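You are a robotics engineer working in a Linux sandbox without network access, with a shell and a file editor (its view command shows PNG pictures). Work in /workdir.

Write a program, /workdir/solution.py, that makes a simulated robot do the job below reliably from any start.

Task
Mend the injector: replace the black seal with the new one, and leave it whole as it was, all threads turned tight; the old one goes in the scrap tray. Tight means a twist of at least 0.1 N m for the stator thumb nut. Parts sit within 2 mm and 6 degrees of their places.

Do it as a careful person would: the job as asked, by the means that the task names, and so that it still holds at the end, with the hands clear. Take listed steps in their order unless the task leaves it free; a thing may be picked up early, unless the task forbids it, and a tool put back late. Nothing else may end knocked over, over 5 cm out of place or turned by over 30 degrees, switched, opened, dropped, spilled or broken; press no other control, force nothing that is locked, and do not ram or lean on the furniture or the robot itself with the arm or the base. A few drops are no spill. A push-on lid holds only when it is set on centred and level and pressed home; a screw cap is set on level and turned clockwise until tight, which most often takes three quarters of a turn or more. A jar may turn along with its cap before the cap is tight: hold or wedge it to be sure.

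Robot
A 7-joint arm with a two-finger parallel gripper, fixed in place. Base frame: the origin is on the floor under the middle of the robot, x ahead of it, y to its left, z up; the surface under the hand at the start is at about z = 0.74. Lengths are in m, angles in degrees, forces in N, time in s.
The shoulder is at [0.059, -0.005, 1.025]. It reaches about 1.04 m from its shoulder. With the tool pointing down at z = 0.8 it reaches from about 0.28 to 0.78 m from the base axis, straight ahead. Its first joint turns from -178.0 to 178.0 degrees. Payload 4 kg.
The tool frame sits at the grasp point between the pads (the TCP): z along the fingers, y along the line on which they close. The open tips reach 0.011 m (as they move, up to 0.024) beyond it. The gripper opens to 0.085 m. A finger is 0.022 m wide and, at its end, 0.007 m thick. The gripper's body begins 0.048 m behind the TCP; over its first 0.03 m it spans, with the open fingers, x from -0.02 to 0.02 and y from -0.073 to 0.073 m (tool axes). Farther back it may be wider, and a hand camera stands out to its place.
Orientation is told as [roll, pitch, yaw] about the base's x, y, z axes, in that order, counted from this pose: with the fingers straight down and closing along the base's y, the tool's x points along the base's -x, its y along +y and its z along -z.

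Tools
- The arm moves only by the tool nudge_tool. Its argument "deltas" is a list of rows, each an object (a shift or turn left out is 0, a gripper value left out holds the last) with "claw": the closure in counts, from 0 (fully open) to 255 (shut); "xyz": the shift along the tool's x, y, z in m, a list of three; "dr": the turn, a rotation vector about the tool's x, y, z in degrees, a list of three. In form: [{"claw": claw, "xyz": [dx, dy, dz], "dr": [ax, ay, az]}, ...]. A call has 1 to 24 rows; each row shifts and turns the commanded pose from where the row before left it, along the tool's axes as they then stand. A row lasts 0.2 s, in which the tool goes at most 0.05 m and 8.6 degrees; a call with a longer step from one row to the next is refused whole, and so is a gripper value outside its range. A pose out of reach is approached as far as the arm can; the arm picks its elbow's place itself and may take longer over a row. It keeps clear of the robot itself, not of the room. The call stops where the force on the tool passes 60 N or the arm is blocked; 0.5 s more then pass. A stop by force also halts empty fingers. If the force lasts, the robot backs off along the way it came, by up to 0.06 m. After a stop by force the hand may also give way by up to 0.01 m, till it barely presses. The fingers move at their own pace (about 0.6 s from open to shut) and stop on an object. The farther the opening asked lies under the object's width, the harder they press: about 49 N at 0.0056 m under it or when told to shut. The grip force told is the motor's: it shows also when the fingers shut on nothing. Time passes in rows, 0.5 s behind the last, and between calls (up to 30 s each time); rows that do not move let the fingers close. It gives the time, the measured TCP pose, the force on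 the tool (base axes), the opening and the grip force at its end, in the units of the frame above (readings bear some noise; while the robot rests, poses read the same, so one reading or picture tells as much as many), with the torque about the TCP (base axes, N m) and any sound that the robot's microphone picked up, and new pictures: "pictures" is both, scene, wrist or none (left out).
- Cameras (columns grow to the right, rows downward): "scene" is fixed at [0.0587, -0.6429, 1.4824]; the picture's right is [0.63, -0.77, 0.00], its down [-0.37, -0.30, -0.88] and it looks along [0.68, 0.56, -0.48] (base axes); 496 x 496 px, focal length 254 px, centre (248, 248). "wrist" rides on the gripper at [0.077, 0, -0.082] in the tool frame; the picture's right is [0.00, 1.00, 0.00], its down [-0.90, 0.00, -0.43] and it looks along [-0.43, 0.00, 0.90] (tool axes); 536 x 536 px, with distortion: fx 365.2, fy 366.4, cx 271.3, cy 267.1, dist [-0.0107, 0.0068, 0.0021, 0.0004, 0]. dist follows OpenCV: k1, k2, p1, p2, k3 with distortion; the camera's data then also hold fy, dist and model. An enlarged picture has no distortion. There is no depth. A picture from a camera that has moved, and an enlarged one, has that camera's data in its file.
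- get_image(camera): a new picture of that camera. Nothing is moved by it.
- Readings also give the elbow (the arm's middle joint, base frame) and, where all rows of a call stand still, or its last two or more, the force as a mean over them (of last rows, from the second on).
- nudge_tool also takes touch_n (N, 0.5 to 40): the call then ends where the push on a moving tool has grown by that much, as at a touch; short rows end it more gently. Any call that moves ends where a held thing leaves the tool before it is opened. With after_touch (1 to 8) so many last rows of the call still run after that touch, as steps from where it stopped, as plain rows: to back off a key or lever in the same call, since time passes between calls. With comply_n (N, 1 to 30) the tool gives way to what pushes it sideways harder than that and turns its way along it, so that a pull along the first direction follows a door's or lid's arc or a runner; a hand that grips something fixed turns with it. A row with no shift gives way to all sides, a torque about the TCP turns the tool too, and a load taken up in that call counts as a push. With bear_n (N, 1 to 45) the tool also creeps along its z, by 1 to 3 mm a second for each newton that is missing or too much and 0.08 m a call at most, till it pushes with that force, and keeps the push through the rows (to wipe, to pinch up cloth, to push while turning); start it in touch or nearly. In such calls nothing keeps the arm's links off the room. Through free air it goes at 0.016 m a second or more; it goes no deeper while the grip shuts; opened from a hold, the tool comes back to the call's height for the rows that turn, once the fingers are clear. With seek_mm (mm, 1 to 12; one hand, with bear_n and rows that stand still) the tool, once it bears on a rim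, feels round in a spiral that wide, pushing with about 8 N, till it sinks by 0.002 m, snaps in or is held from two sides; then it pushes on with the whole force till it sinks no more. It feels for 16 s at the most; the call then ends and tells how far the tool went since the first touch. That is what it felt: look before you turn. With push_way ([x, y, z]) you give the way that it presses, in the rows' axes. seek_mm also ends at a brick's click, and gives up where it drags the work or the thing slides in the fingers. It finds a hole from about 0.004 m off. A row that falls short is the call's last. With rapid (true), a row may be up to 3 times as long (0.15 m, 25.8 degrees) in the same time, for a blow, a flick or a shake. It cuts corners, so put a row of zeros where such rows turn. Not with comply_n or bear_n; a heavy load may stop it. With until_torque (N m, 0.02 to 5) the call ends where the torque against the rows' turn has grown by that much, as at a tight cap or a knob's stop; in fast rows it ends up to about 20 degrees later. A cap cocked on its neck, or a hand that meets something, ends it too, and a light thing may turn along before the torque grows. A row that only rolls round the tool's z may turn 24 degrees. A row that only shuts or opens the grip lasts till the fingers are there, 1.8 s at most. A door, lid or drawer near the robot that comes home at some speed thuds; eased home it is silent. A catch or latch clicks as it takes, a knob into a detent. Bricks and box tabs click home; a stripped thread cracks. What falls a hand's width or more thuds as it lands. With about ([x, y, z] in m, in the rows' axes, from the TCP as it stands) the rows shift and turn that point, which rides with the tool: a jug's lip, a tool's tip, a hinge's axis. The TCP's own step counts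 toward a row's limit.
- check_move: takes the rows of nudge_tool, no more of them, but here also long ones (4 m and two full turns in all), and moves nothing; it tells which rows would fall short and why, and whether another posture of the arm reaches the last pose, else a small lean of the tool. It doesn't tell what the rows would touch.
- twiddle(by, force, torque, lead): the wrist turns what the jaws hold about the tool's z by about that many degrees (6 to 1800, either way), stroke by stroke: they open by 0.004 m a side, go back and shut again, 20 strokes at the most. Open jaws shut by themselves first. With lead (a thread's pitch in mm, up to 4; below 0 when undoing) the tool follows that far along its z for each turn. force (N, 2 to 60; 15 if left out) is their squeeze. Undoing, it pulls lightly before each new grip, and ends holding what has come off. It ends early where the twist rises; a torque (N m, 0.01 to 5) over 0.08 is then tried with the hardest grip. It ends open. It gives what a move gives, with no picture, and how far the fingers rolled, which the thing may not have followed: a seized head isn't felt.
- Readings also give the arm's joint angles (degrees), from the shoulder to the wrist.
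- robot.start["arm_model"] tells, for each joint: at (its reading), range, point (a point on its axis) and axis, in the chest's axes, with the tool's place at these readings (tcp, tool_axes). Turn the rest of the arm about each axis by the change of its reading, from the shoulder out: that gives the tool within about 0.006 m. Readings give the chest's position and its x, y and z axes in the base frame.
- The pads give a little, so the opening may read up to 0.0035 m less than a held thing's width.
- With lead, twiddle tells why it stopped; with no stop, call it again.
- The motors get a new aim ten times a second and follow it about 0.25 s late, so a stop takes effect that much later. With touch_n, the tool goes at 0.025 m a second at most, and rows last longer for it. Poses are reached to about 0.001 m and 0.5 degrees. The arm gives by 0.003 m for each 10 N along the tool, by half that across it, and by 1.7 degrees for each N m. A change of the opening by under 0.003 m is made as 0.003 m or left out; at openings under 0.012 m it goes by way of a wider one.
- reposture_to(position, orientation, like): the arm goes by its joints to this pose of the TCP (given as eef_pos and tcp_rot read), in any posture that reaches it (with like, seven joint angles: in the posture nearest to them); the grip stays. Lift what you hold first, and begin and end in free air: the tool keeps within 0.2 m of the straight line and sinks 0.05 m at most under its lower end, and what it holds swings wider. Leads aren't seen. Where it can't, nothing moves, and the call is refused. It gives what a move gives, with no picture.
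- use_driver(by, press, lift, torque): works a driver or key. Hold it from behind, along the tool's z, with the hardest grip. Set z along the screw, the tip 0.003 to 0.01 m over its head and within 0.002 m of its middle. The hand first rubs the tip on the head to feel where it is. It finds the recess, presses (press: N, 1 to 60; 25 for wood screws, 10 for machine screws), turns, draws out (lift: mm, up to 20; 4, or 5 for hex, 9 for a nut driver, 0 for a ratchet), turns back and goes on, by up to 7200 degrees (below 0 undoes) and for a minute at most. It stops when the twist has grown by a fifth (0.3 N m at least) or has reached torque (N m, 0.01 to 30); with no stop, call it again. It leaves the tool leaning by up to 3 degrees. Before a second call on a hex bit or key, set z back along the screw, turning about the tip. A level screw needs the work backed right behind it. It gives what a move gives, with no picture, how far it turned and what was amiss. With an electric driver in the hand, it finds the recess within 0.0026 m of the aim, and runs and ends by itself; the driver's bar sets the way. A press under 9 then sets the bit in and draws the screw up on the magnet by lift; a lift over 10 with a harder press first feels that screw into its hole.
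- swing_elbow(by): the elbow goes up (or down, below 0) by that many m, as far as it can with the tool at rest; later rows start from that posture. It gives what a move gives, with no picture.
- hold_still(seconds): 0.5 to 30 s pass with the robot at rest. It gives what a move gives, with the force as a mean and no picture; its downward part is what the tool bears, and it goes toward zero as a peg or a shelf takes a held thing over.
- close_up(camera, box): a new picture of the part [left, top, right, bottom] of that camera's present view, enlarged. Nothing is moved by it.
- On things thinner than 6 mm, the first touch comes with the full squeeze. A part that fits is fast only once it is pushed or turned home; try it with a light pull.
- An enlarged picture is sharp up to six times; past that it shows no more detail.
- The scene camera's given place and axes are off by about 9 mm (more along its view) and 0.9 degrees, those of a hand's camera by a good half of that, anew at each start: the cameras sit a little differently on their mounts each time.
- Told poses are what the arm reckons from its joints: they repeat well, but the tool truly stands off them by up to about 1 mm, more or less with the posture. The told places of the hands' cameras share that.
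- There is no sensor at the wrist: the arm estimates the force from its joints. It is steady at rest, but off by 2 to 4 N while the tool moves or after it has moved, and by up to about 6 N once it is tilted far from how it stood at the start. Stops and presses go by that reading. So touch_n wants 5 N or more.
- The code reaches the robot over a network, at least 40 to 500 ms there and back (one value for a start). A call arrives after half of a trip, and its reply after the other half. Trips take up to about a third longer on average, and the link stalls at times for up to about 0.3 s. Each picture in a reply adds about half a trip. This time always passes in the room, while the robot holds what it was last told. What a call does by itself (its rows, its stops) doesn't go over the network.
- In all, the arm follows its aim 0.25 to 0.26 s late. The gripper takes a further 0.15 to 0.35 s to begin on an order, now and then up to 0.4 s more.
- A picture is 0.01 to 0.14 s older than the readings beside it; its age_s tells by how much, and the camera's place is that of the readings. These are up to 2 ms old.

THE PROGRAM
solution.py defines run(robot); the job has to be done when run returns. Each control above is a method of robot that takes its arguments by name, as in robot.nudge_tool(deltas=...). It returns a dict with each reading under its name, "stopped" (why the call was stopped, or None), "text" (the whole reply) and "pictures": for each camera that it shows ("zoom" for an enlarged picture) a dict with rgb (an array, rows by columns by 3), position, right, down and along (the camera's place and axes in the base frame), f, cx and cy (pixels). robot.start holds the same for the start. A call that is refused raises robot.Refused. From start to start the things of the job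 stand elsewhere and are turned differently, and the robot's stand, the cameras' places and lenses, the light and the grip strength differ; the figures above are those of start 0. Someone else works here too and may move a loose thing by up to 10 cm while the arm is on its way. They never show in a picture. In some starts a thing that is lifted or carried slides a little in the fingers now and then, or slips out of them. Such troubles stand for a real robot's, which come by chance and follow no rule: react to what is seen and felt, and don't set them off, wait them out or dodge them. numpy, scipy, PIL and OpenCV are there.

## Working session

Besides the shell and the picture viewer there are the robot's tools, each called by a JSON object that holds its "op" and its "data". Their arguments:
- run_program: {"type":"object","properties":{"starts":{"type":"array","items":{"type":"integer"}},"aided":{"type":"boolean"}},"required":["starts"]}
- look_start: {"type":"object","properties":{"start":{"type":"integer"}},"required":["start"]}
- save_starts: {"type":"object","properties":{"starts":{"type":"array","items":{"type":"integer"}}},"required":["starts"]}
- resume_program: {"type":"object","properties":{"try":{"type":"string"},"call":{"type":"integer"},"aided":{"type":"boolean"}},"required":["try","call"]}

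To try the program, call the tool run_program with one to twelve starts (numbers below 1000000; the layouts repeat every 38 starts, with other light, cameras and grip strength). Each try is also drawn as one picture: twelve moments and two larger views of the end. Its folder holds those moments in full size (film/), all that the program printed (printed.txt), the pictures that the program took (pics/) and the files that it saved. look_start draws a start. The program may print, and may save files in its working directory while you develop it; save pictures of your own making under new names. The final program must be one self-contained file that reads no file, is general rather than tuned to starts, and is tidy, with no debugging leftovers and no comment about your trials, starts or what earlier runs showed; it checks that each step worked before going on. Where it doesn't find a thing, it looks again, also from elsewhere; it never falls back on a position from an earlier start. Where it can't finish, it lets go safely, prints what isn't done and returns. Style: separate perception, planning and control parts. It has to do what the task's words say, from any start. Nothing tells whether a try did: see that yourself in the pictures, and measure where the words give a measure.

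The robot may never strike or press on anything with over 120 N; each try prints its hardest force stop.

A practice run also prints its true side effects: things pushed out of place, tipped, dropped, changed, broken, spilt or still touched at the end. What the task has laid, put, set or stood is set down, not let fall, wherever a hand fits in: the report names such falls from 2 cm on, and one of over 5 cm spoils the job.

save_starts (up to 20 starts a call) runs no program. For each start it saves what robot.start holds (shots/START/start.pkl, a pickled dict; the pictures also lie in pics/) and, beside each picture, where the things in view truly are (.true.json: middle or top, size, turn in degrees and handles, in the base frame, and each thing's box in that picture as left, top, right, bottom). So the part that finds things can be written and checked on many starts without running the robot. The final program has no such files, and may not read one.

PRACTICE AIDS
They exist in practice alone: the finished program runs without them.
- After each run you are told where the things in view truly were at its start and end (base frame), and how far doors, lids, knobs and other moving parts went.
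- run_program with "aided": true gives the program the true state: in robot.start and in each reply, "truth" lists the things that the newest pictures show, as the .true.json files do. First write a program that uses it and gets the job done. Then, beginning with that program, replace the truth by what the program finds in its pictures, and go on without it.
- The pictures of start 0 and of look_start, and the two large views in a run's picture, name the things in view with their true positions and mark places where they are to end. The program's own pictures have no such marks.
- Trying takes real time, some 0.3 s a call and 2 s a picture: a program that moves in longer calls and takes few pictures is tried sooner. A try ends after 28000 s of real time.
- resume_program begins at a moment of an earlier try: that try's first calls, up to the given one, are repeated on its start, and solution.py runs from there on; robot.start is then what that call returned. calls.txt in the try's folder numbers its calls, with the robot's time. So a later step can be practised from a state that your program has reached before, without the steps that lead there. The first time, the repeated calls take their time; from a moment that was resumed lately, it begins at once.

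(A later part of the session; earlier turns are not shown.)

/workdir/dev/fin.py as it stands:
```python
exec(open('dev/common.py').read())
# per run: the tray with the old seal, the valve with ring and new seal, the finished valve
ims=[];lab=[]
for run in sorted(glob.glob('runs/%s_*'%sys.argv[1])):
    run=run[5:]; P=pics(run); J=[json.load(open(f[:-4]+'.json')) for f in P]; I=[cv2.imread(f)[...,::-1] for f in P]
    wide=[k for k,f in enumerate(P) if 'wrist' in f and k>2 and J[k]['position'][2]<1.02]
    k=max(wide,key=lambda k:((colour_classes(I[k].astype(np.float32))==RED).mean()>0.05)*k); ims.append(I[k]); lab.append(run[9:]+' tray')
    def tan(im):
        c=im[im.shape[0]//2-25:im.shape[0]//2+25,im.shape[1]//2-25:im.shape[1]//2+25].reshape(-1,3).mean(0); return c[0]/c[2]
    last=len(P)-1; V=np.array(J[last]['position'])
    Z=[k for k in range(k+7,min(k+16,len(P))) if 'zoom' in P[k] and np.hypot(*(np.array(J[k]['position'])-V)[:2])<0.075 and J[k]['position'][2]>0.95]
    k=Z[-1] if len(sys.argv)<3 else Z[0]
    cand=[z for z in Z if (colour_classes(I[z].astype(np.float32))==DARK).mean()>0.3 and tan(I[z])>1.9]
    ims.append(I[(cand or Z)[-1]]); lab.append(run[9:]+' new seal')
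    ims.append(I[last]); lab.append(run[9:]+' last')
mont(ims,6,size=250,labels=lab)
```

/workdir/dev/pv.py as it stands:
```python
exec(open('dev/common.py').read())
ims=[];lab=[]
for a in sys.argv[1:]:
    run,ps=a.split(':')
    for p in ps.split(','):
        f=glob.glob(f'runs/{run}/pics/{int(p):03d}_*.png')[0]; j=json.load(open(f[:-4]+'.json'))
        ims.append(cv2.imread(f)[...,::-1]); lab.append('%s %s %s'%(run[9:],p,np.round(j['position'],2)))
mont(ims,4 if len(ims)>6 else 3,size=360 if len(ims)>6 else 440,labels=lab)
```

View /workdir/dev/a.png

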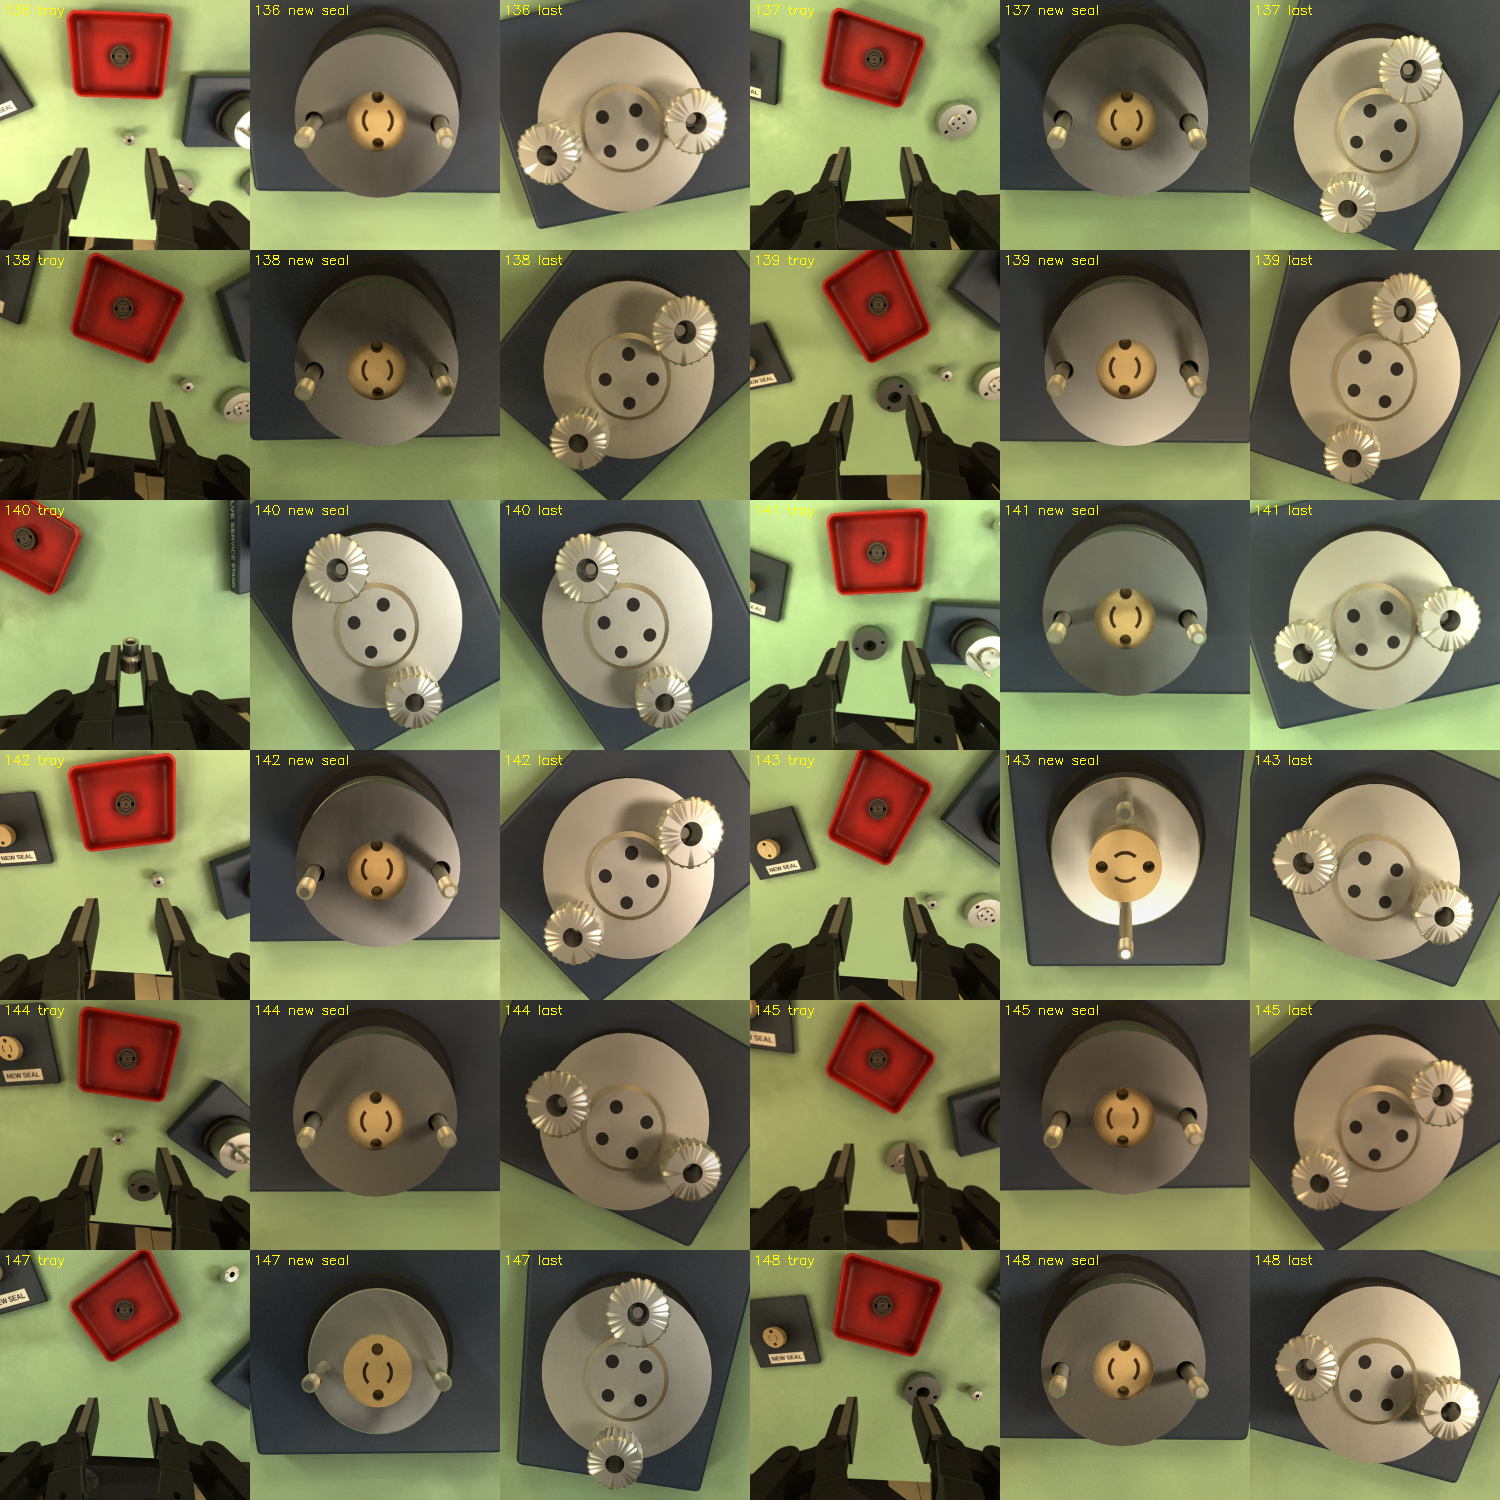

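```bash
cd /workdir && python3 dev/pv.py 035_start140:288,326,327,335,336,349,366,371 035_start147:122,138,141 035_start143:229,233,237,240,244
```

```text
(no output)
```

View /workdir/dev/a.png

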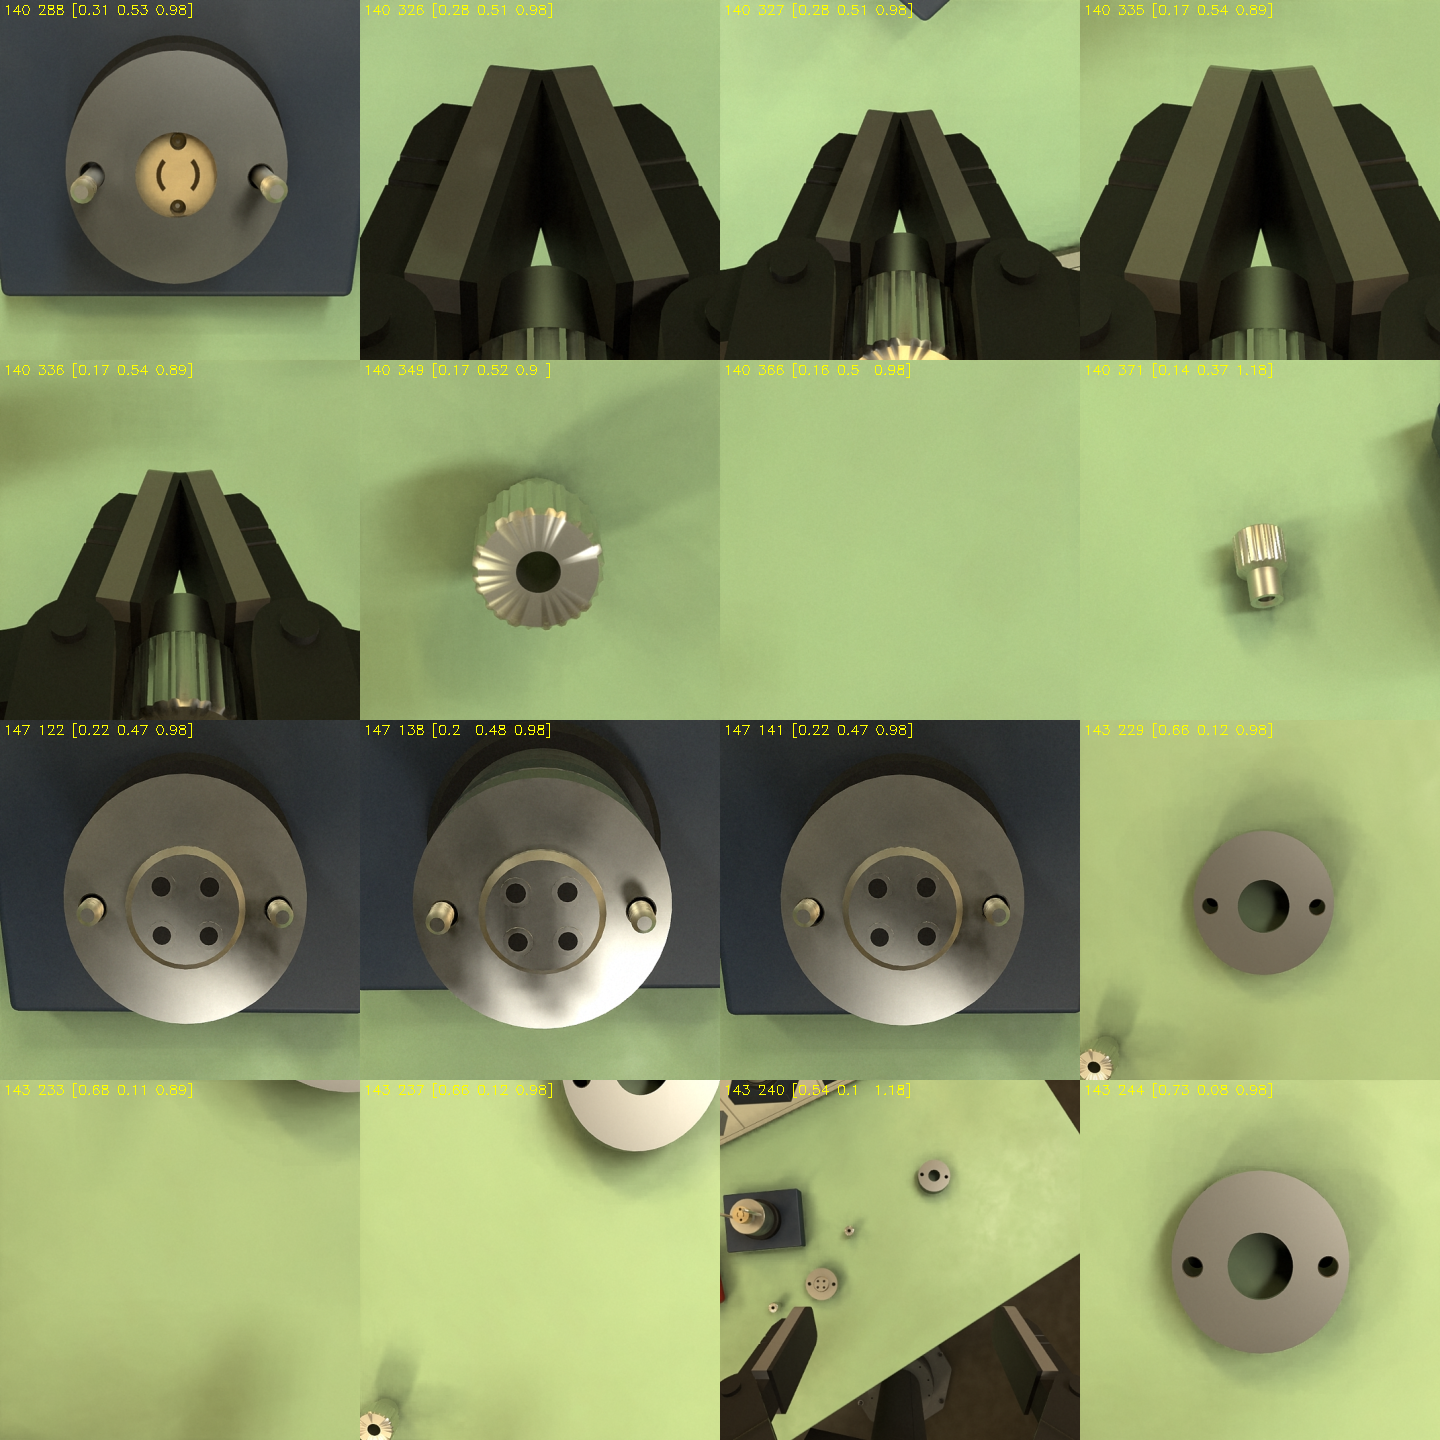

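{"op": "run_program", "data": {"starts": [149,150,151,152,153,154,155,156,157,158,159,160]}}

```text
start 149: the program ran to its end; ended at 1031 s after 438 calls; force stops 0; side effects: none; picture: runs/036_start149/film.png
truly, at the start (base frame, m): valve stand middle [0.645, 0.35, 0.791], turned -108.0 degrees; stator ring middle [0.645, 0.35, 0.811], turned -108.0 degrees; stator head middle [0.645, 0.35, 0.827], turned -108.0 degrees; stator thumb nut middle [0.638, 0.331, 0.846], turned -108.0 degrees; scrap top [0.538, 0.483, 0.744], turned 173.0 degrees; scrap tray middle [0.538, 0.483, 0.754], turned 173.0 degrees
truly, at the end (base frame, m): valve stand middle [0.645, 0.35, 0.791], turned -108.0 degrees; stator head middle [0.645, 0.351, 0.827], turned -109.0 degrees; stator thumb nut middle [0.652, 0.37, 0.846], turned 81.0 degrees; stator thumb nut middle [0.638, 0.331, 0.846], turned 78.0 degrees; scrap top [0.538, 0.483, 0.744], turned 173.0 degrees; scrap tray middle [0.538, 0.483, 0.754], turned 173.0 degrees
Trouble: the fingers missed the thumb nut
The injector is mended.

start 150: the program ran to its end; ended at 988 s after 438 calls; force stops 0; side effects: none; picture: runs/036_start150/film.png
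truly, at the start (base frame, m): valve stand middle [0.71, 0.267, 0.791], turned -2.0 degrees; new seal middle [0.416, 0.423, 0.759], turned -47.0 degrees; stator ring middle [0.71, 0.267, 0.811], turned -2.0 degrees; stator head middle [0.71, 0.267, 0.827], turned -2.0 degrees; stator thumb nut middle [0.731, 0.266, 0.846], turned -2.0 degrees; scrap top [0.538, 0.334, 0.744], turned 115.0 degrees
truly, at the end (base frame, m): valve stand middle [0.71, 0.267, 0.791], turned -2.0 degrees; stator ring middle [0.71, 0.267, 0.811], turned -2.0 degrees; stator head middle [0.71, 0.267, 0.827], turned -3.0 degrees; stator thumb nut middle [0.689, 0.268, 0.846], turned 179.0 degrees; stator thumb nut middle [0.731, 0.266, 0.846], turned -20.0 degrees; black seal middle [0.542, 0.335, 0.748], turned 36.0 degrees; scrap top [0.539, 0.335, 0.744], turned 115.0 degrees; scrap tray middle [0.539, 0.335, 0.754], turned 115.0 degrees; seal board middle [0.416, 0.423, 0.747], turned -47.0 degrees
Trouble: the stator head is not where it was
Trouble: a part slipped from the fingers
The injector is mended.

start 151: the program ran to its end; ended at 974 s after 407 calls; force stops 0; side effects: none; picture: runs/036_start151/film.png
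truly, at the start (base frame, m): valve stand middle [0.147, 0.397, 0.791], turned -22.0 degrees; new seal middle [-0.175, 0.573, 0.759], turned -4.0 degrees; stator ring middle [0.147, 0.397, 0.811], turned -22.0 degrees; stator head middle [0.147, 0.397, 0.827], turned -22.0 degrees; stator thumb nut middle [0.127, 0.405, 0.846], turned -22.0 degrees; stator thumb nut middle [0.166, 0.389, 0.846], turned -22.0 degrees; scrap top [0.008, 0.538, 0.744], turned 5.0 degrees
truly, at the end (base frame, m): valve stand middle [0.147, 0.396, 0.791], turned -22.0 degrees; stator ring middle [0.147, 0.396, 0.811], turned -23.0 degrees; stator head middle [0.148, 0.396, 0.827], turned -21.0 degrees; stator thumb nut middle [0.128, 0.404, 0.846], turned 169.0 degrees; stator thumb nut middle [0.167, 0.388, 0.846], turned -175.0 degrees; black seal middle [0.009, 0.542, 0.748], turned -84.0 degrees; scrap top [0.008, 0.538, 0.744], turned 5.0 degrees; scrap tray middle [0.008, 0.538, 0.754], turned 5.0 degrees
Trouble: the stator ring is not where it was
The injector is mended.

start 152: the program ran to its end; ended at 1000 s after 417 calls; force stops 0; side effects: none; picture: runs/036_start152/film.png
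truly, at the start (base frame, m): valve stand middle [0.618, -0.107, 0.791], turned -52.0 degrees; new seal middle [0.553, 0.235, 0.759], turned -76.0 degrees; stator ring middle [0.618, -0.107, 0.811], turned -52.0 degrees; stator head middle [0.618, -0.107, 0.827], turned -52.0 degrees; scrap top [0.534, 0.093, 0.744], turned -164.0 degrees; seal board middle [0.553, 0.235, 0.747], turned -76.0 degrees; scrap tray middle [0.534, 0.093, 0.754], turned -164.0 degrees
truly, at the end (base frame, m): valve stand middle [0.618, -0.107, 0.791], turned -52.0 degrees; stator ring middle [0.618, -0.107, 0.811], turned -53.0 degrees; stator head middle [0.618, -0.107, 0.827], turned -51.0 degrees; stator thumb nut middle [0.605, -0.091, 0.846], turned 145.0 degrees; stator thumb nut middle [0.631, -0.124, 0.846], turned 144.0 degrees; black seal middle [0.536, 0.094, 0.748], turned 10.0 degrees; scrap top [0.534, 0.093, 0.744], turned -164.0 degrees; scrap tray middle [0.534, 0.093, 0.754], turned -164.0 degrees; seal board middle [0.553, 0.235, 0.747], turned -76.0 degrees
Trouble: the thumb nut is not where it was
The injector is mended.

start 153: the program ran to its end; ended at 904 s after 409 calls; force stops 0; side effects: none; picture: runs/036_start153/film.png
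truly, at the start (base frame, m): valve stand middle [0.194, 0.611, 0.791], turned -46.0 degrees; new seal middle [-0.155, 0.528, 0.759], turned 12.0 degrees; stator head middle [0.194, 0.611, 0.827], turned -46.0 degrees; stator thumb nut middle [0.179, 0.626, 0.846], turned -46.0 degrees; stator thumb nut middle [0.209, 0.596, 0.846], turned -46.0 degrees; scrap top [-0.005, 0.557, 0.744], turned 118.0 degrees; seal board middle [-0.155, 0.528, 0.747], turned 12.0 degrees; scrap tray middle [-0.005, 0.557, 0.754], turned 118.0 degrees
truly, at the end (base frame, m): valve stand middle [0.194, 0.611, 0.791], turned -46.0 degrees; stator head middle [0.194, 0.612, 0.827], turned -46.0 degrees; stator thumb nut middle [0.179, 0.626, 0.846], turned 175.0 degrees; stator thumb nut middle [0.209, 0.596, 0.846], turned 169.0 degrees; black seal middle [-0.005, 0.563, 0.748], turned -83.0 degrees; scrap top [-0.005, 0.557, 0.744], turned 118.0 degrees; scrap tray middle [-0.005, 0.557, 0.754], turned 118.0 degrees; seal board middle [-0.155, 0.528, 0.747], turned 12.0 degrees
The injector is mended.

start 154: the program ran to its end; ended at 956 s after 391 calls; force stops 0; side effects: none; picture: runs/036_start154/film.png
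truly, at the start (base frame, m): valve stand middle [0.626, 0.189, 0.791], turned -50.0 degrees; stator ring middle [0.626, 0.189, 0.811], turned -50.0 degrees; stator head middle [0.626, 0.189, 0.827], turned -50.0 degrees; stator thumb nut middle [0.613, 0.205, 0.846], turned -50.0 degrees; stator thumb nut middle [0.639, 0.173, 0.846], turned -50.0 degrees; scrap top [0.531, 0.405, 0.744], turned 179.0 degrees; scrap tray middle [0.531, 0.405, 0.754], turned 179.0 degrees; seal board middle [0.365, 0.547, 0.747], turned -39.0 degrees
truly, at the end (base frame, m): valve stand middle [0.626, 0.189, 0.791], turned -50.0 degrees; stator ring middle [0.626, 0.189, 0.811], turned -51.0 degrees; stator head middle [0.626, 0.189, 0.827], turned -50.0 degrees; stator thumb nut middle [0.613, 0.205, 0.846], turned 137.0 degrees; stator thumb nut middle [0.639, 0.172, 0.846], turned 139.0 degrees; black seal middle [0.537, 0.407, 0.748], turned 40.0 degrees; scrap top [0.531, 0.406, 0.744], turned 179.0 degrees; scrap tray middle [0.531, 0.406, 0.754], turned 179.0 degrees
Trouble: the thumb nut is not where it was
The injector is mended.

start 155: the program ran to its end; ended at 941 s after 403 calls; force stops 0; side effects: none; picture: runs/036_start155/film.png
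truly, at the start (base frame, m): valve stand middle [0.494, 0.333, 0.791], turned -88.0 degrees; new seal middle [0.26, 0.568, 0.759], turned -41.0 degrees; stator ring middle [0.494, 0.333, 0.811], turned -88.0 degrees; stator head middle [0.494, 0.333, 0.827], turned -88.0 degrees; stator thumb nut middle [0.493, 0.354, 0.846], turned -88.0 degrees; stator thumb nut middle [0.494, 0.312, 0.846], turned -88.0 degrees; scrap top [0.412, 0.502, 0.744], turned -37.0 degrees
truly, at the end (base frame, m): valve stand middle [0.494, 0.332, 0.791], turned -88.0 degrees; stator ring middle [0.494, 0.332, 0.811], turned -87.0 degrees; stator head middle [0.494, 0.332, 0.827], turned -87.0 degrees; stator thumb nut middle [0.493, 0.353, 0.846], turned 116.0 degrees; stator thumb nut middle [0.495, 0.311, 0.846], turned 139.0 degrees; black seal middle [0.416, 0.506, 0.748], turned -124.0 degrees; scrap top [0.412, 0.503, 0.744], turned -37.0 degrees; scrap tray middle [0.412, 0.503, 0.754], turned -37.0 degrees; seal board middle [0.26, 0.568, 0.747], turned -41.0 degrees
The injector is mended.

start 156: the program ran to its end; ended at 989 s after 396 calls; force stops 0; side effects: none; picture: runs/036_start156/film.png
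truly, at the start (base frame, m): valve stand middle [0.226, 0.603, 0.791], turned -51.0 degrees; new seal middle [-0.134, 0.532, 0.759], turned -25.0 degrees; stator head middle [0.226, 0.603, 0.827], turned -51.0 degrees; stator thumb nut middle [0.213, 0.619, 0.846], turned -51.0 degrees; stator thumb nut middle [0.239, 0.587, 0.846], turned -51.0 degrees; scrap top [0.004, 0.503, 0.744], turned -3.0 degrees; scrap tray middle [0.004, 0.503, 0.754], turned -3.0 degrees; seal board middle [-0.134, 0.532, 0.747], turned -25.0 degrees
truly, at the end (base frame, m): valve stand middle [0.226, 0.603, 0.791], turned -51.0 degrees; stator head middle [0.226, 0.603, 0.827], turned -51.0 degrees; stator thumb nut middle [0.213, 0.619, 0.846], turned 141.0 degrees; stator thumb nut middle [0.239, 0.586, 0.846], turned 143.0 degrees; black seal middle [0.003, 0.506, 0.748], turned -83.0 degrees; scrap top [0.004, 0.503, 0.744], turned -3.0 degrees; scrap tray middle [0.004, 0.503, 0.754], turned -3.0 degrees; seal board middle [-0.134, 0.532, 0.747], turned -25.0 degrees
The injector is mended.

start 157: the program ran to its end; ended at 953 s after 386 calls; force stops 0; side effects: none; picture: runs/036_start157/film.png
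truly, at the start (base frame, m): valve stand middle [0.597, 0.343, 0.791], turned -45.0 degrees; new seal middle [0.368, 0.605, 0.759], turned -7.0 degrees; stator ring middle [0.597, 0.343, 0.811], turned -45.0 degrees; stator head middle [0.597, 0.343, 0.827], turned -45.0 degrees; stator thumb nut middle [0.582, 0.358, 0.846], turned -45.0 degrees; stator thumb nut middle [0.611, 0.328, 0.846], turned -45.0 degrees; scrap top [0.49, 0.504, 0.744], turned -39.0 degrees; seal board middle [0.368, 0.605, 0.747], turned -7.0 degrees; scrap tray middle [0.49, 0.504, 0.754], turned -39.0 degrees
truly, at the end (base frame, m): valve stand middle [0.597, 0.343, 0.791], turned -45.0 degrees; stator ring middle [0.597, 0.343, 0.811], turned -44.0 degrees; stator head middle [0.596, 0.343, 0.827], turned -46.0 degrees; stator thumb nut middle [0.582, 0.358, 0.846], turned 146.0 degrees; stator thumb nut middle [0.611, 0.328, 0.846], turned 155.0 degrees; black seal middle [0.493, 0.508, 0.748], turned 50.0 degrees; scrap top [0.491, 0.505, 0.744], turned -39.0 degrees; scrap tray middle [0.491, 0.505, 0.754], turned -39.0 degrees
The injector is mended.

start 158: the program ran to its end; ended at 867 s after 389 calls; force stops 0; side effects: none; picture: runs/036_start158/film.png
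truly, at the start (base frame, m): valve stand middle [0.518, 0.266, 0.791], turned -61.0 degrees; new seal middle [0.272, 0.52, 0.759], turned -45.0 degrees; stator ring middle [0.518, 0.266, 0.811], turned -61.0 degrees; stator head middle [0.518, 0.266, 0.827], turned -61.0 degrees; stator thumb nut middle [0.508, 0.284, 0.846], turned -61.0 degrees; stator thumb nut middle [0.529, 0.248, 0.846], turned -61.0 degrees; scrap top [0.47, 0.454, 0.744], turned 37.0 degrees
truly, at the end (base frame, m): valve stand middle [0.519, 0.266, 0.791], turned -61.0 degrees; stator ring middle [0.518, 0.266, 0.811], turned -60.0 degrees; stator head middle [0.519, 0.266, 0.827], turned -62.0 degrees; stator thumb nut middle [0.508, 0.284, 0.846], turned 124.0 degrees; stator thumb nut middle [0.529, 0.247, 0.846], turned 136.0 degrees; black seal middle [0.473, 0.457, 0.748], turned -133.0 degrees; scrap top [0.47, 0.455, 0.744], turned 37.0 degrees; scrap tray middle [0.47, 0.455, 0.754], turned 37.0 degrees; seal board middle [0.272, 0.52, 0.747], turned -45.0 degrees
The injector is mended.

start 159: the program ran to its end; ended at 960 s after 456 calls; force stops 0; side effects: none; picture: runs/036_start159/film.png
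truly, at the start (base frame, m): valve stand middle [0.607, 0.356, 0.791], turned -29.0 degrees; new seal middle [0.361, 0.495, 0.759], turned -43.0 degrees; stator ring middle [0.607, 0.356, 0.811], turned -29.0 degrees; stator head middle [0.607, 0.356, 0.827], turned -29.0 degrees; scrap top [0.423, 0.384, 0.744], turned 61.0 degrees; seal board middle [0.361, 0.495, 0.747], turned -43.0 degrees; scrap tray middle [0.423, 0.384, 0.754], turned 61.0 degrees
truly, at the end (base frame, m): valve stand middle [0.607, 0.356, 0.791], turned -29.0 degrees; stator head middle [0.607, 0.356, 0.827], turned -28.0 degrees; stator thumb nut middle [0.588, 0.366, 0.846], turned 162.0 degrees; stator thumb nut middle [0.625, 0.345, 0.846], turned -56.0 degrees; black seal middle [0.423, 0.386, 0.748], turned 47.0 degrees; scrap top [0.424, 0.384, 0.744], turned 61.0 degrees; scrap tray middle [0.424, 0.384, 0.754], turned 61.0 degrees; seal board middle [0.361, 0.495, 0.747], turned -43.0 degrees
Trouble: the thumb nut is not where it was
The injector is mended.

start 160: the program ran to its end; ended at 895 s after 417 calls; force stops 0; side effects: none; picture: runs/036_start160/film.png
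truly, at the start (base frame, m): valve stand middle [0.586, 0.348, 0.791], turned -9.0 degrees; new seal middle [0.233, 0.569, 0.759], turned -35.0 degrees; stator ring middle [0.586, 0.348, 0.811], turned -9.0 degrees; stator head middle [0.586, 0.348, 0.827], turned -9.0 degrees; stator thumb nut middle [0.566, 0.351, 0.846], turned -9.0 degrees; scrap top [0.363, 0.479, 0.744], turned -53.0 degrees
truly, at the end (base frame, m): valve stand middle [0.586, 0.348, 0.791], turned -9.0 degrees; stator ring middle [0.587, 0.348, 0.811], turned -10.0 degrees; stator head middle [0.587, 0.347, 0.827], turned -8.0 degrees; stator thumb nut middle [0.566, 0.351, 0.846], turned -157.0 degrees; stator thumb nut middle [0.607, 0.344, 0.846], turned -163.0 degrees; black seal middle [0.366, 0.48, 0.748], turned 58.0 degrees; scrap top [0.364, 0.481, 0.744], turned -53.0 degrees; scrap tray middle [0.364, 0.481, 0.754], turned -53.0 degrees
The injector is mended.
```

```bash
cd /workdir && cmp solution.py old/final35.py && echo same && python3 -m py_compile solution.py && python3 dev/fin.py 036 && ls -d */ | head -30; cat dev/cl.sh; cat dev/pv.py
```

```text
same
__pycache__/
dev/
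old/
pics/
runs/
shots/
src/
start0/
#!/bin/bash
# cl.sh run : picture calls and hold_still calls with picture numbers
python3 - $1 <<'P'
import sys,glob,os
run=sys.argv[1]; pics=sorted({int(os.path.basename(f).split('_')[0]) for f in glob.glob(f'/workdir/runs/{run}/pics/*.png')})[1:]
out=[]
for l in open(f'/workdir/runs/{run}/calls.txt'):
    n,t,_,c=l.split()[:4]
    if c in('close_up','get_image'): out.append('%s%d'%(c[0],pics.pop(0)))
    elif c=='hold_still': out.append('\n** call %s t%s'%(n,t))
    elif c in ('twiddle','reposture_to'): out.append(c[:2])
print(' '.join(out))
P
exec(open('dev/common.py').read())
ims=[];lab=[]
for a in sys.argv[1:]:
    run,ps=a.split(':')
    for p in ps.split(','):
        f=glob.glob(f'runs/{run}/pics/{int(p):03d}_*.png')[0]; j=json.load(open(f[:-4]+'.json'))
        ims.append(cv2.imread(f)[...,::-1]); lab.append('%s %s %s'%(run[9:],p,np.round(j['position'],2)))
mont(ims,4 if len(ims)>6 else 3,size=360 if len(ims)>6 else 440,labels=lab)
```

View /workdir/dev/a.png

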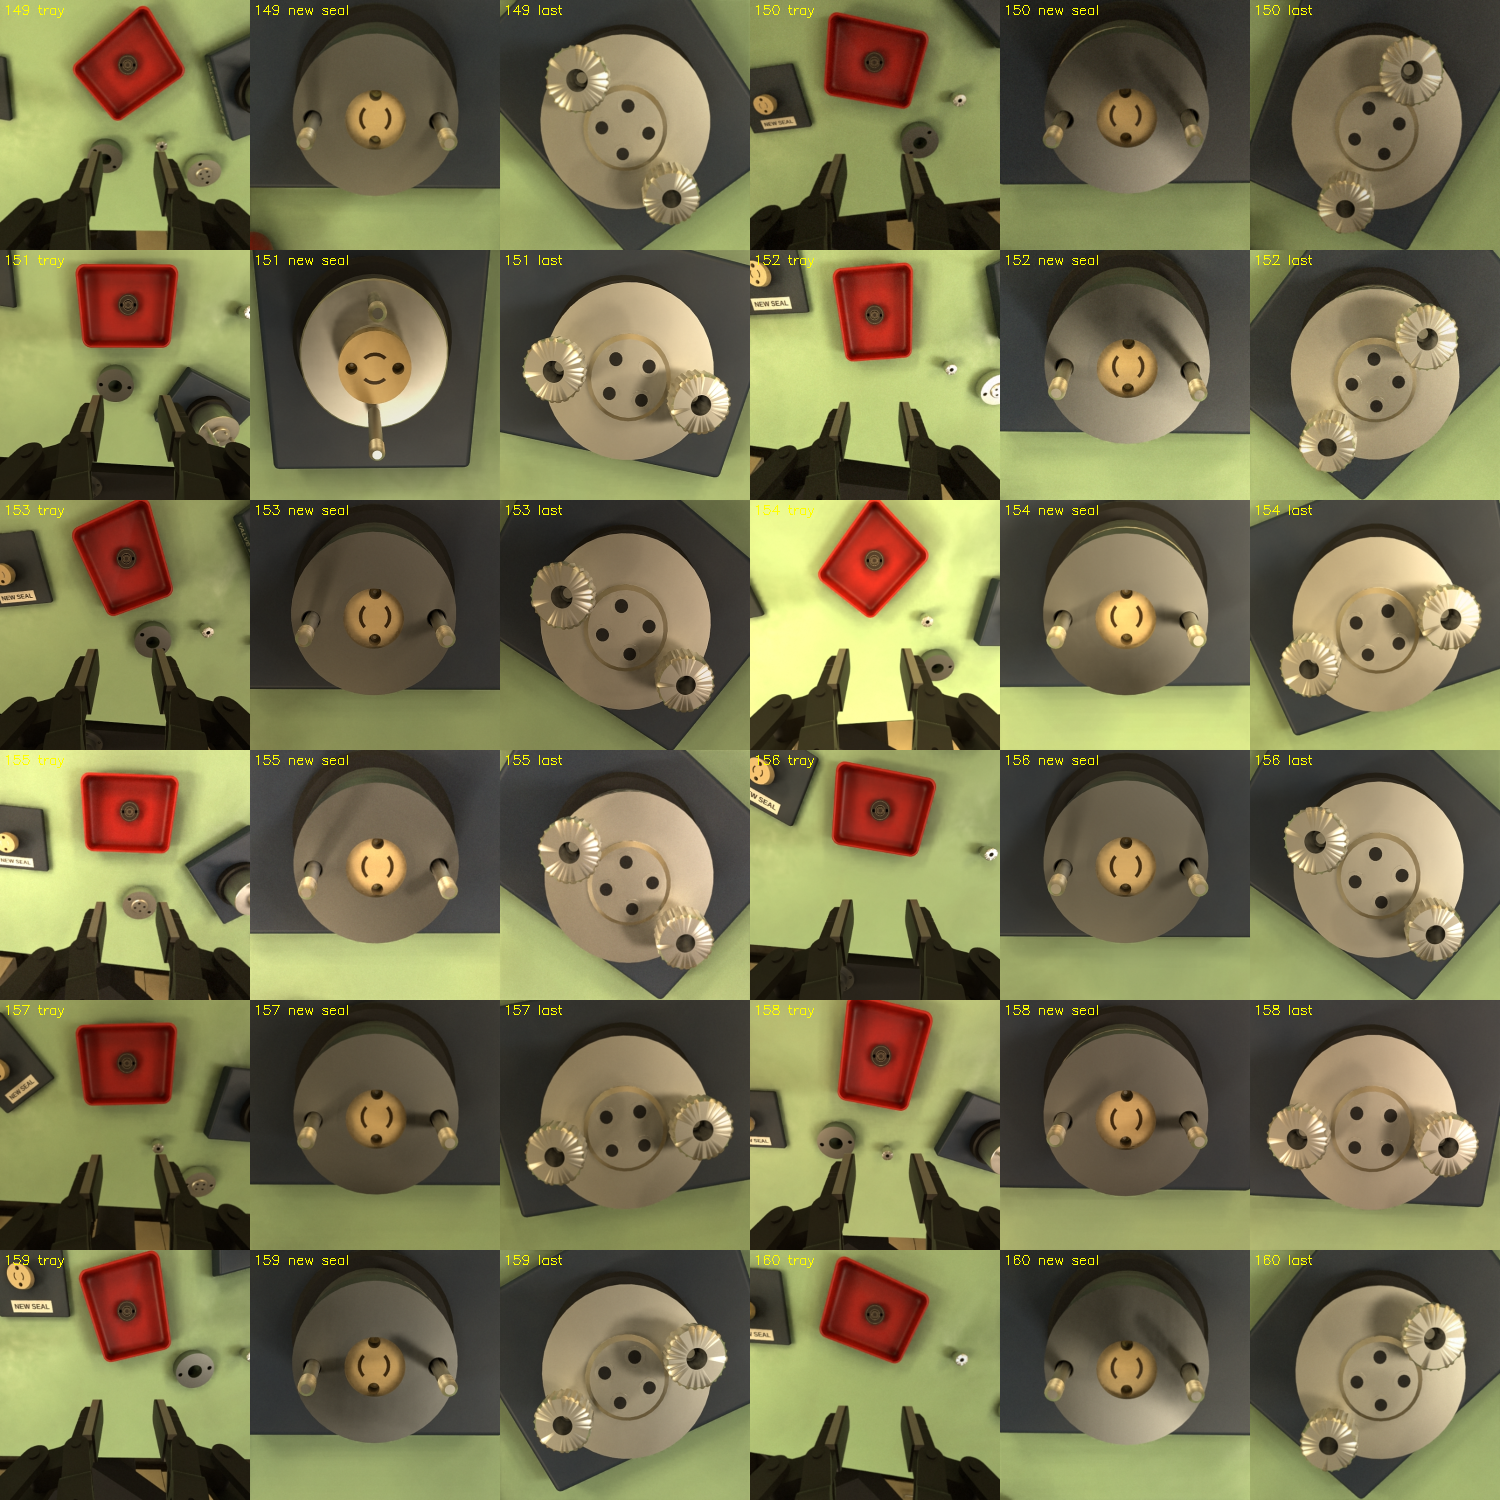

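```bash
cd /workdir && for r in runs/035_* runs/036_*; do echo "== $r: $(tr '\n' '|' < $r/printed.txt | cut -c1-420)"; done; bash dev/cl.sh 036_start150
```

```text
== runs/035_start136: The injector is mended.|
== runs/035_start137: The injector is mended.|
== runs/035_start138: The injector is mended.|
== runs/035_start139: The injector is mended.|
== runs/035_start140: Trouble: the thumb nut did not catch its thread|Trouble: a part slipped from the fingers|The injector is mended.|
== runs/035_start141: The injector is mended.|
== runs/035_start142: The injector is mended.|
== runs/035_start143: Trouble: the stator ring is not where it was|The injector is mended.|
== runs/035_start144: The injector is mended.|
== runs/035_start145: The injector is mended.|
== runs/035_start147: Trouble: a part slipped from the fingers|The injector is mended.|
== runs/035_start148: The injector is mended.|
== runs/036_start149: Trouble: the fingers missed the thumb nut|The injector is mended.|
== runs/036_start150: Trouble: the stator head is not where it was|Trouble: a part slipped from the fingers|The injector is mended.|
== runs/036_start151: Trouble: the stator ring is not where it was|The injector is mended.|
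== runs/036_start152: Trouble: the thumb nut is not where it was|The injector is mended.|
== runs/036_start153: The injector is mended.|
== runs/036_start154: Trouble: the thumb nut is not where it was|The injector is mended.|
== runs/036_start155: The injector is mended.|
== runs/036_start156: The injector is mended.|
== runs/036_start157: The injector is mended.|
== runs/036_start158: The injector is mended.|
== runs/036_start159: Trouble: the thumb nut is not where it was|The injector is mended.|
== runs/036_start160: The injector is mended.|
re g4 g7 c9 c12 c14 c17 c19 c60 g62 c66 c75 c110 g112 c115 c124 c136 g138 c142 c150 c162 g164 c168 g176 c178 c191 g193 c196 g205 c207 c210 c220 c222 c223 c226 c241 c243 c246 c262 c264 c265 c268 c278 c280 c283 
** call 244 t498.2 c287 g291 c292 c294 c297 
** call 265 t548.4 c311 c314 c331 c333 c334 c337 c351 c353 c356 c367 c370 c371 c375 tw tw c412 c415 c431 c435 c436 c439 tw tw c478 tw tw 
** call 435 t981.9
```

```bash
cd /workdir && python3 dev/pv.py 036_start150:268,278,280,283,287,291,292,294,297,311,314,331; sed -n 236,268p runs/036_start150/calls.txt | cut -c1-150
```

```text
236 484.4 s nudge_tool
237 485.4 s nudge_tool
238 485.5 s close_up
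239 487.7 s nudge_tool
240 487.8 s close_up
241 491.7 s nudge_tool
242 495.6 s nudge_tool
243 495.7 s close_up
244 498.2 s hold_still
245 502.1 s nudge_tool
246 502.9 s nudge_tool
247 503.1 s close_up
248 511.7 s nudge_tool
249 514.7 s nudge_tool
250 514.8 s get_image
251 516.4 s close_up
252 528.0 s nudge_tool
253 528.1 s close_up
254 530.8 s nudge_tool
255 534.7 s nudge_tool
256 534.8 s close_up
257 536.7 s nudge_tool
258 538.5 s nudge_tool
259 539.4 s nudge_tool
260 541.0 s nudge_tool
261 541.8 s nudge_tool
262 543.5 s nudge_tool
263 544.9 s nudge_tool
264 546.7 s nudge_tool
265 548.4 s hold_still
266 549.6 s nudge_tool
267 552.1 s nudge_tool
268 553.8 s nudge_tool
```

View /workdir/dev/a.png

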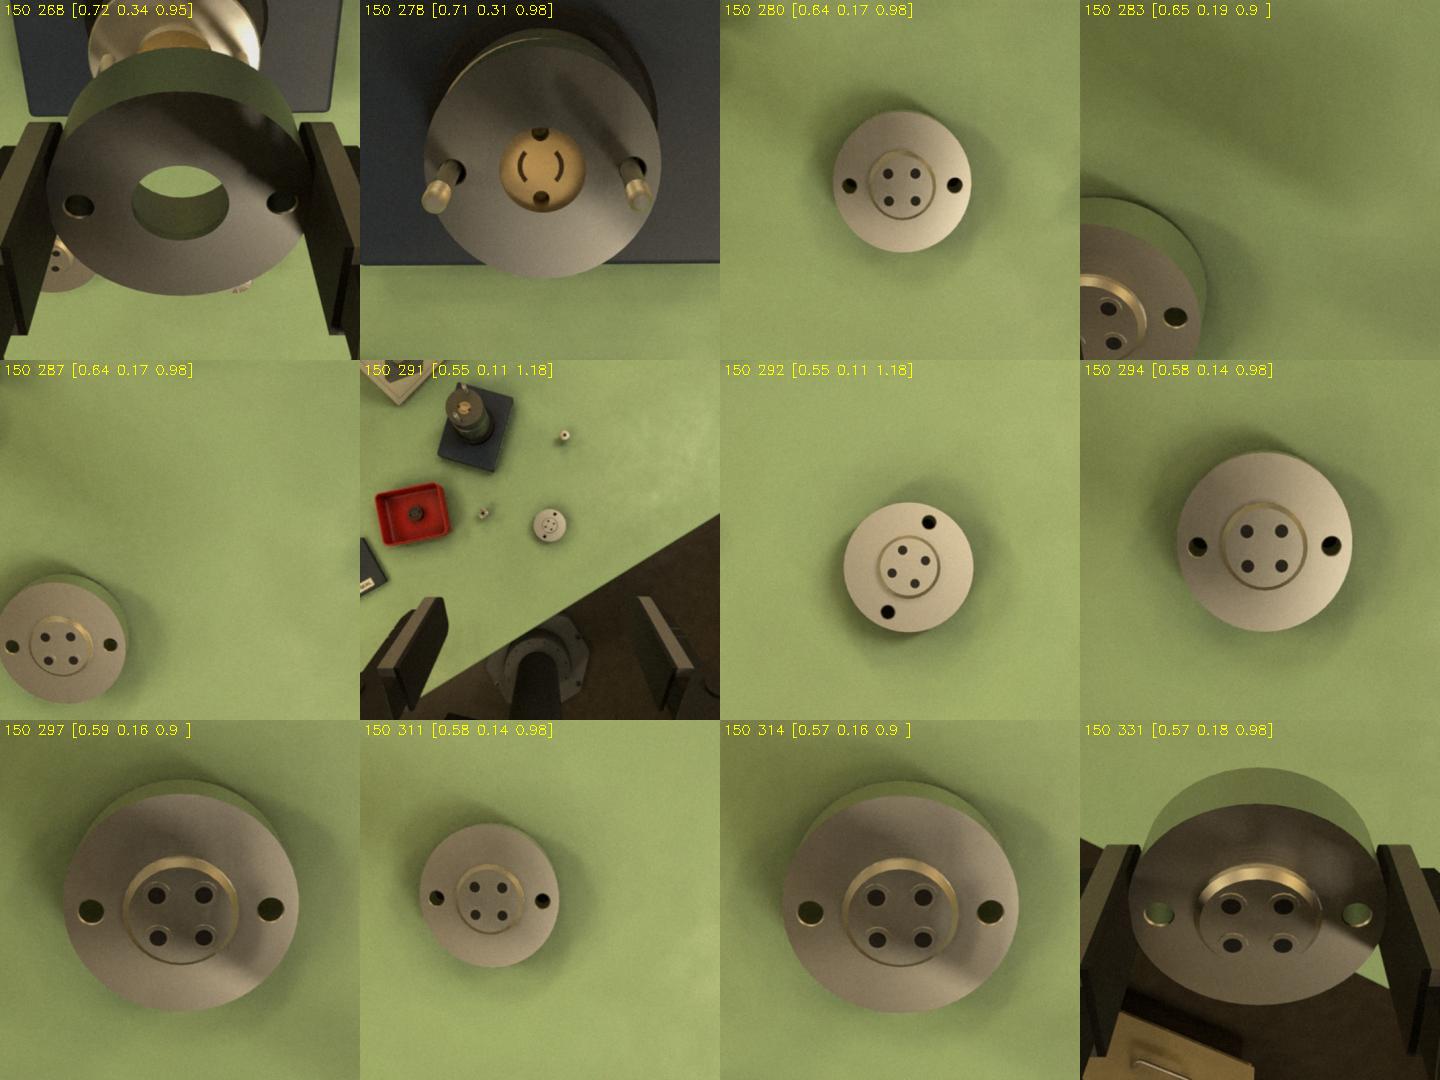

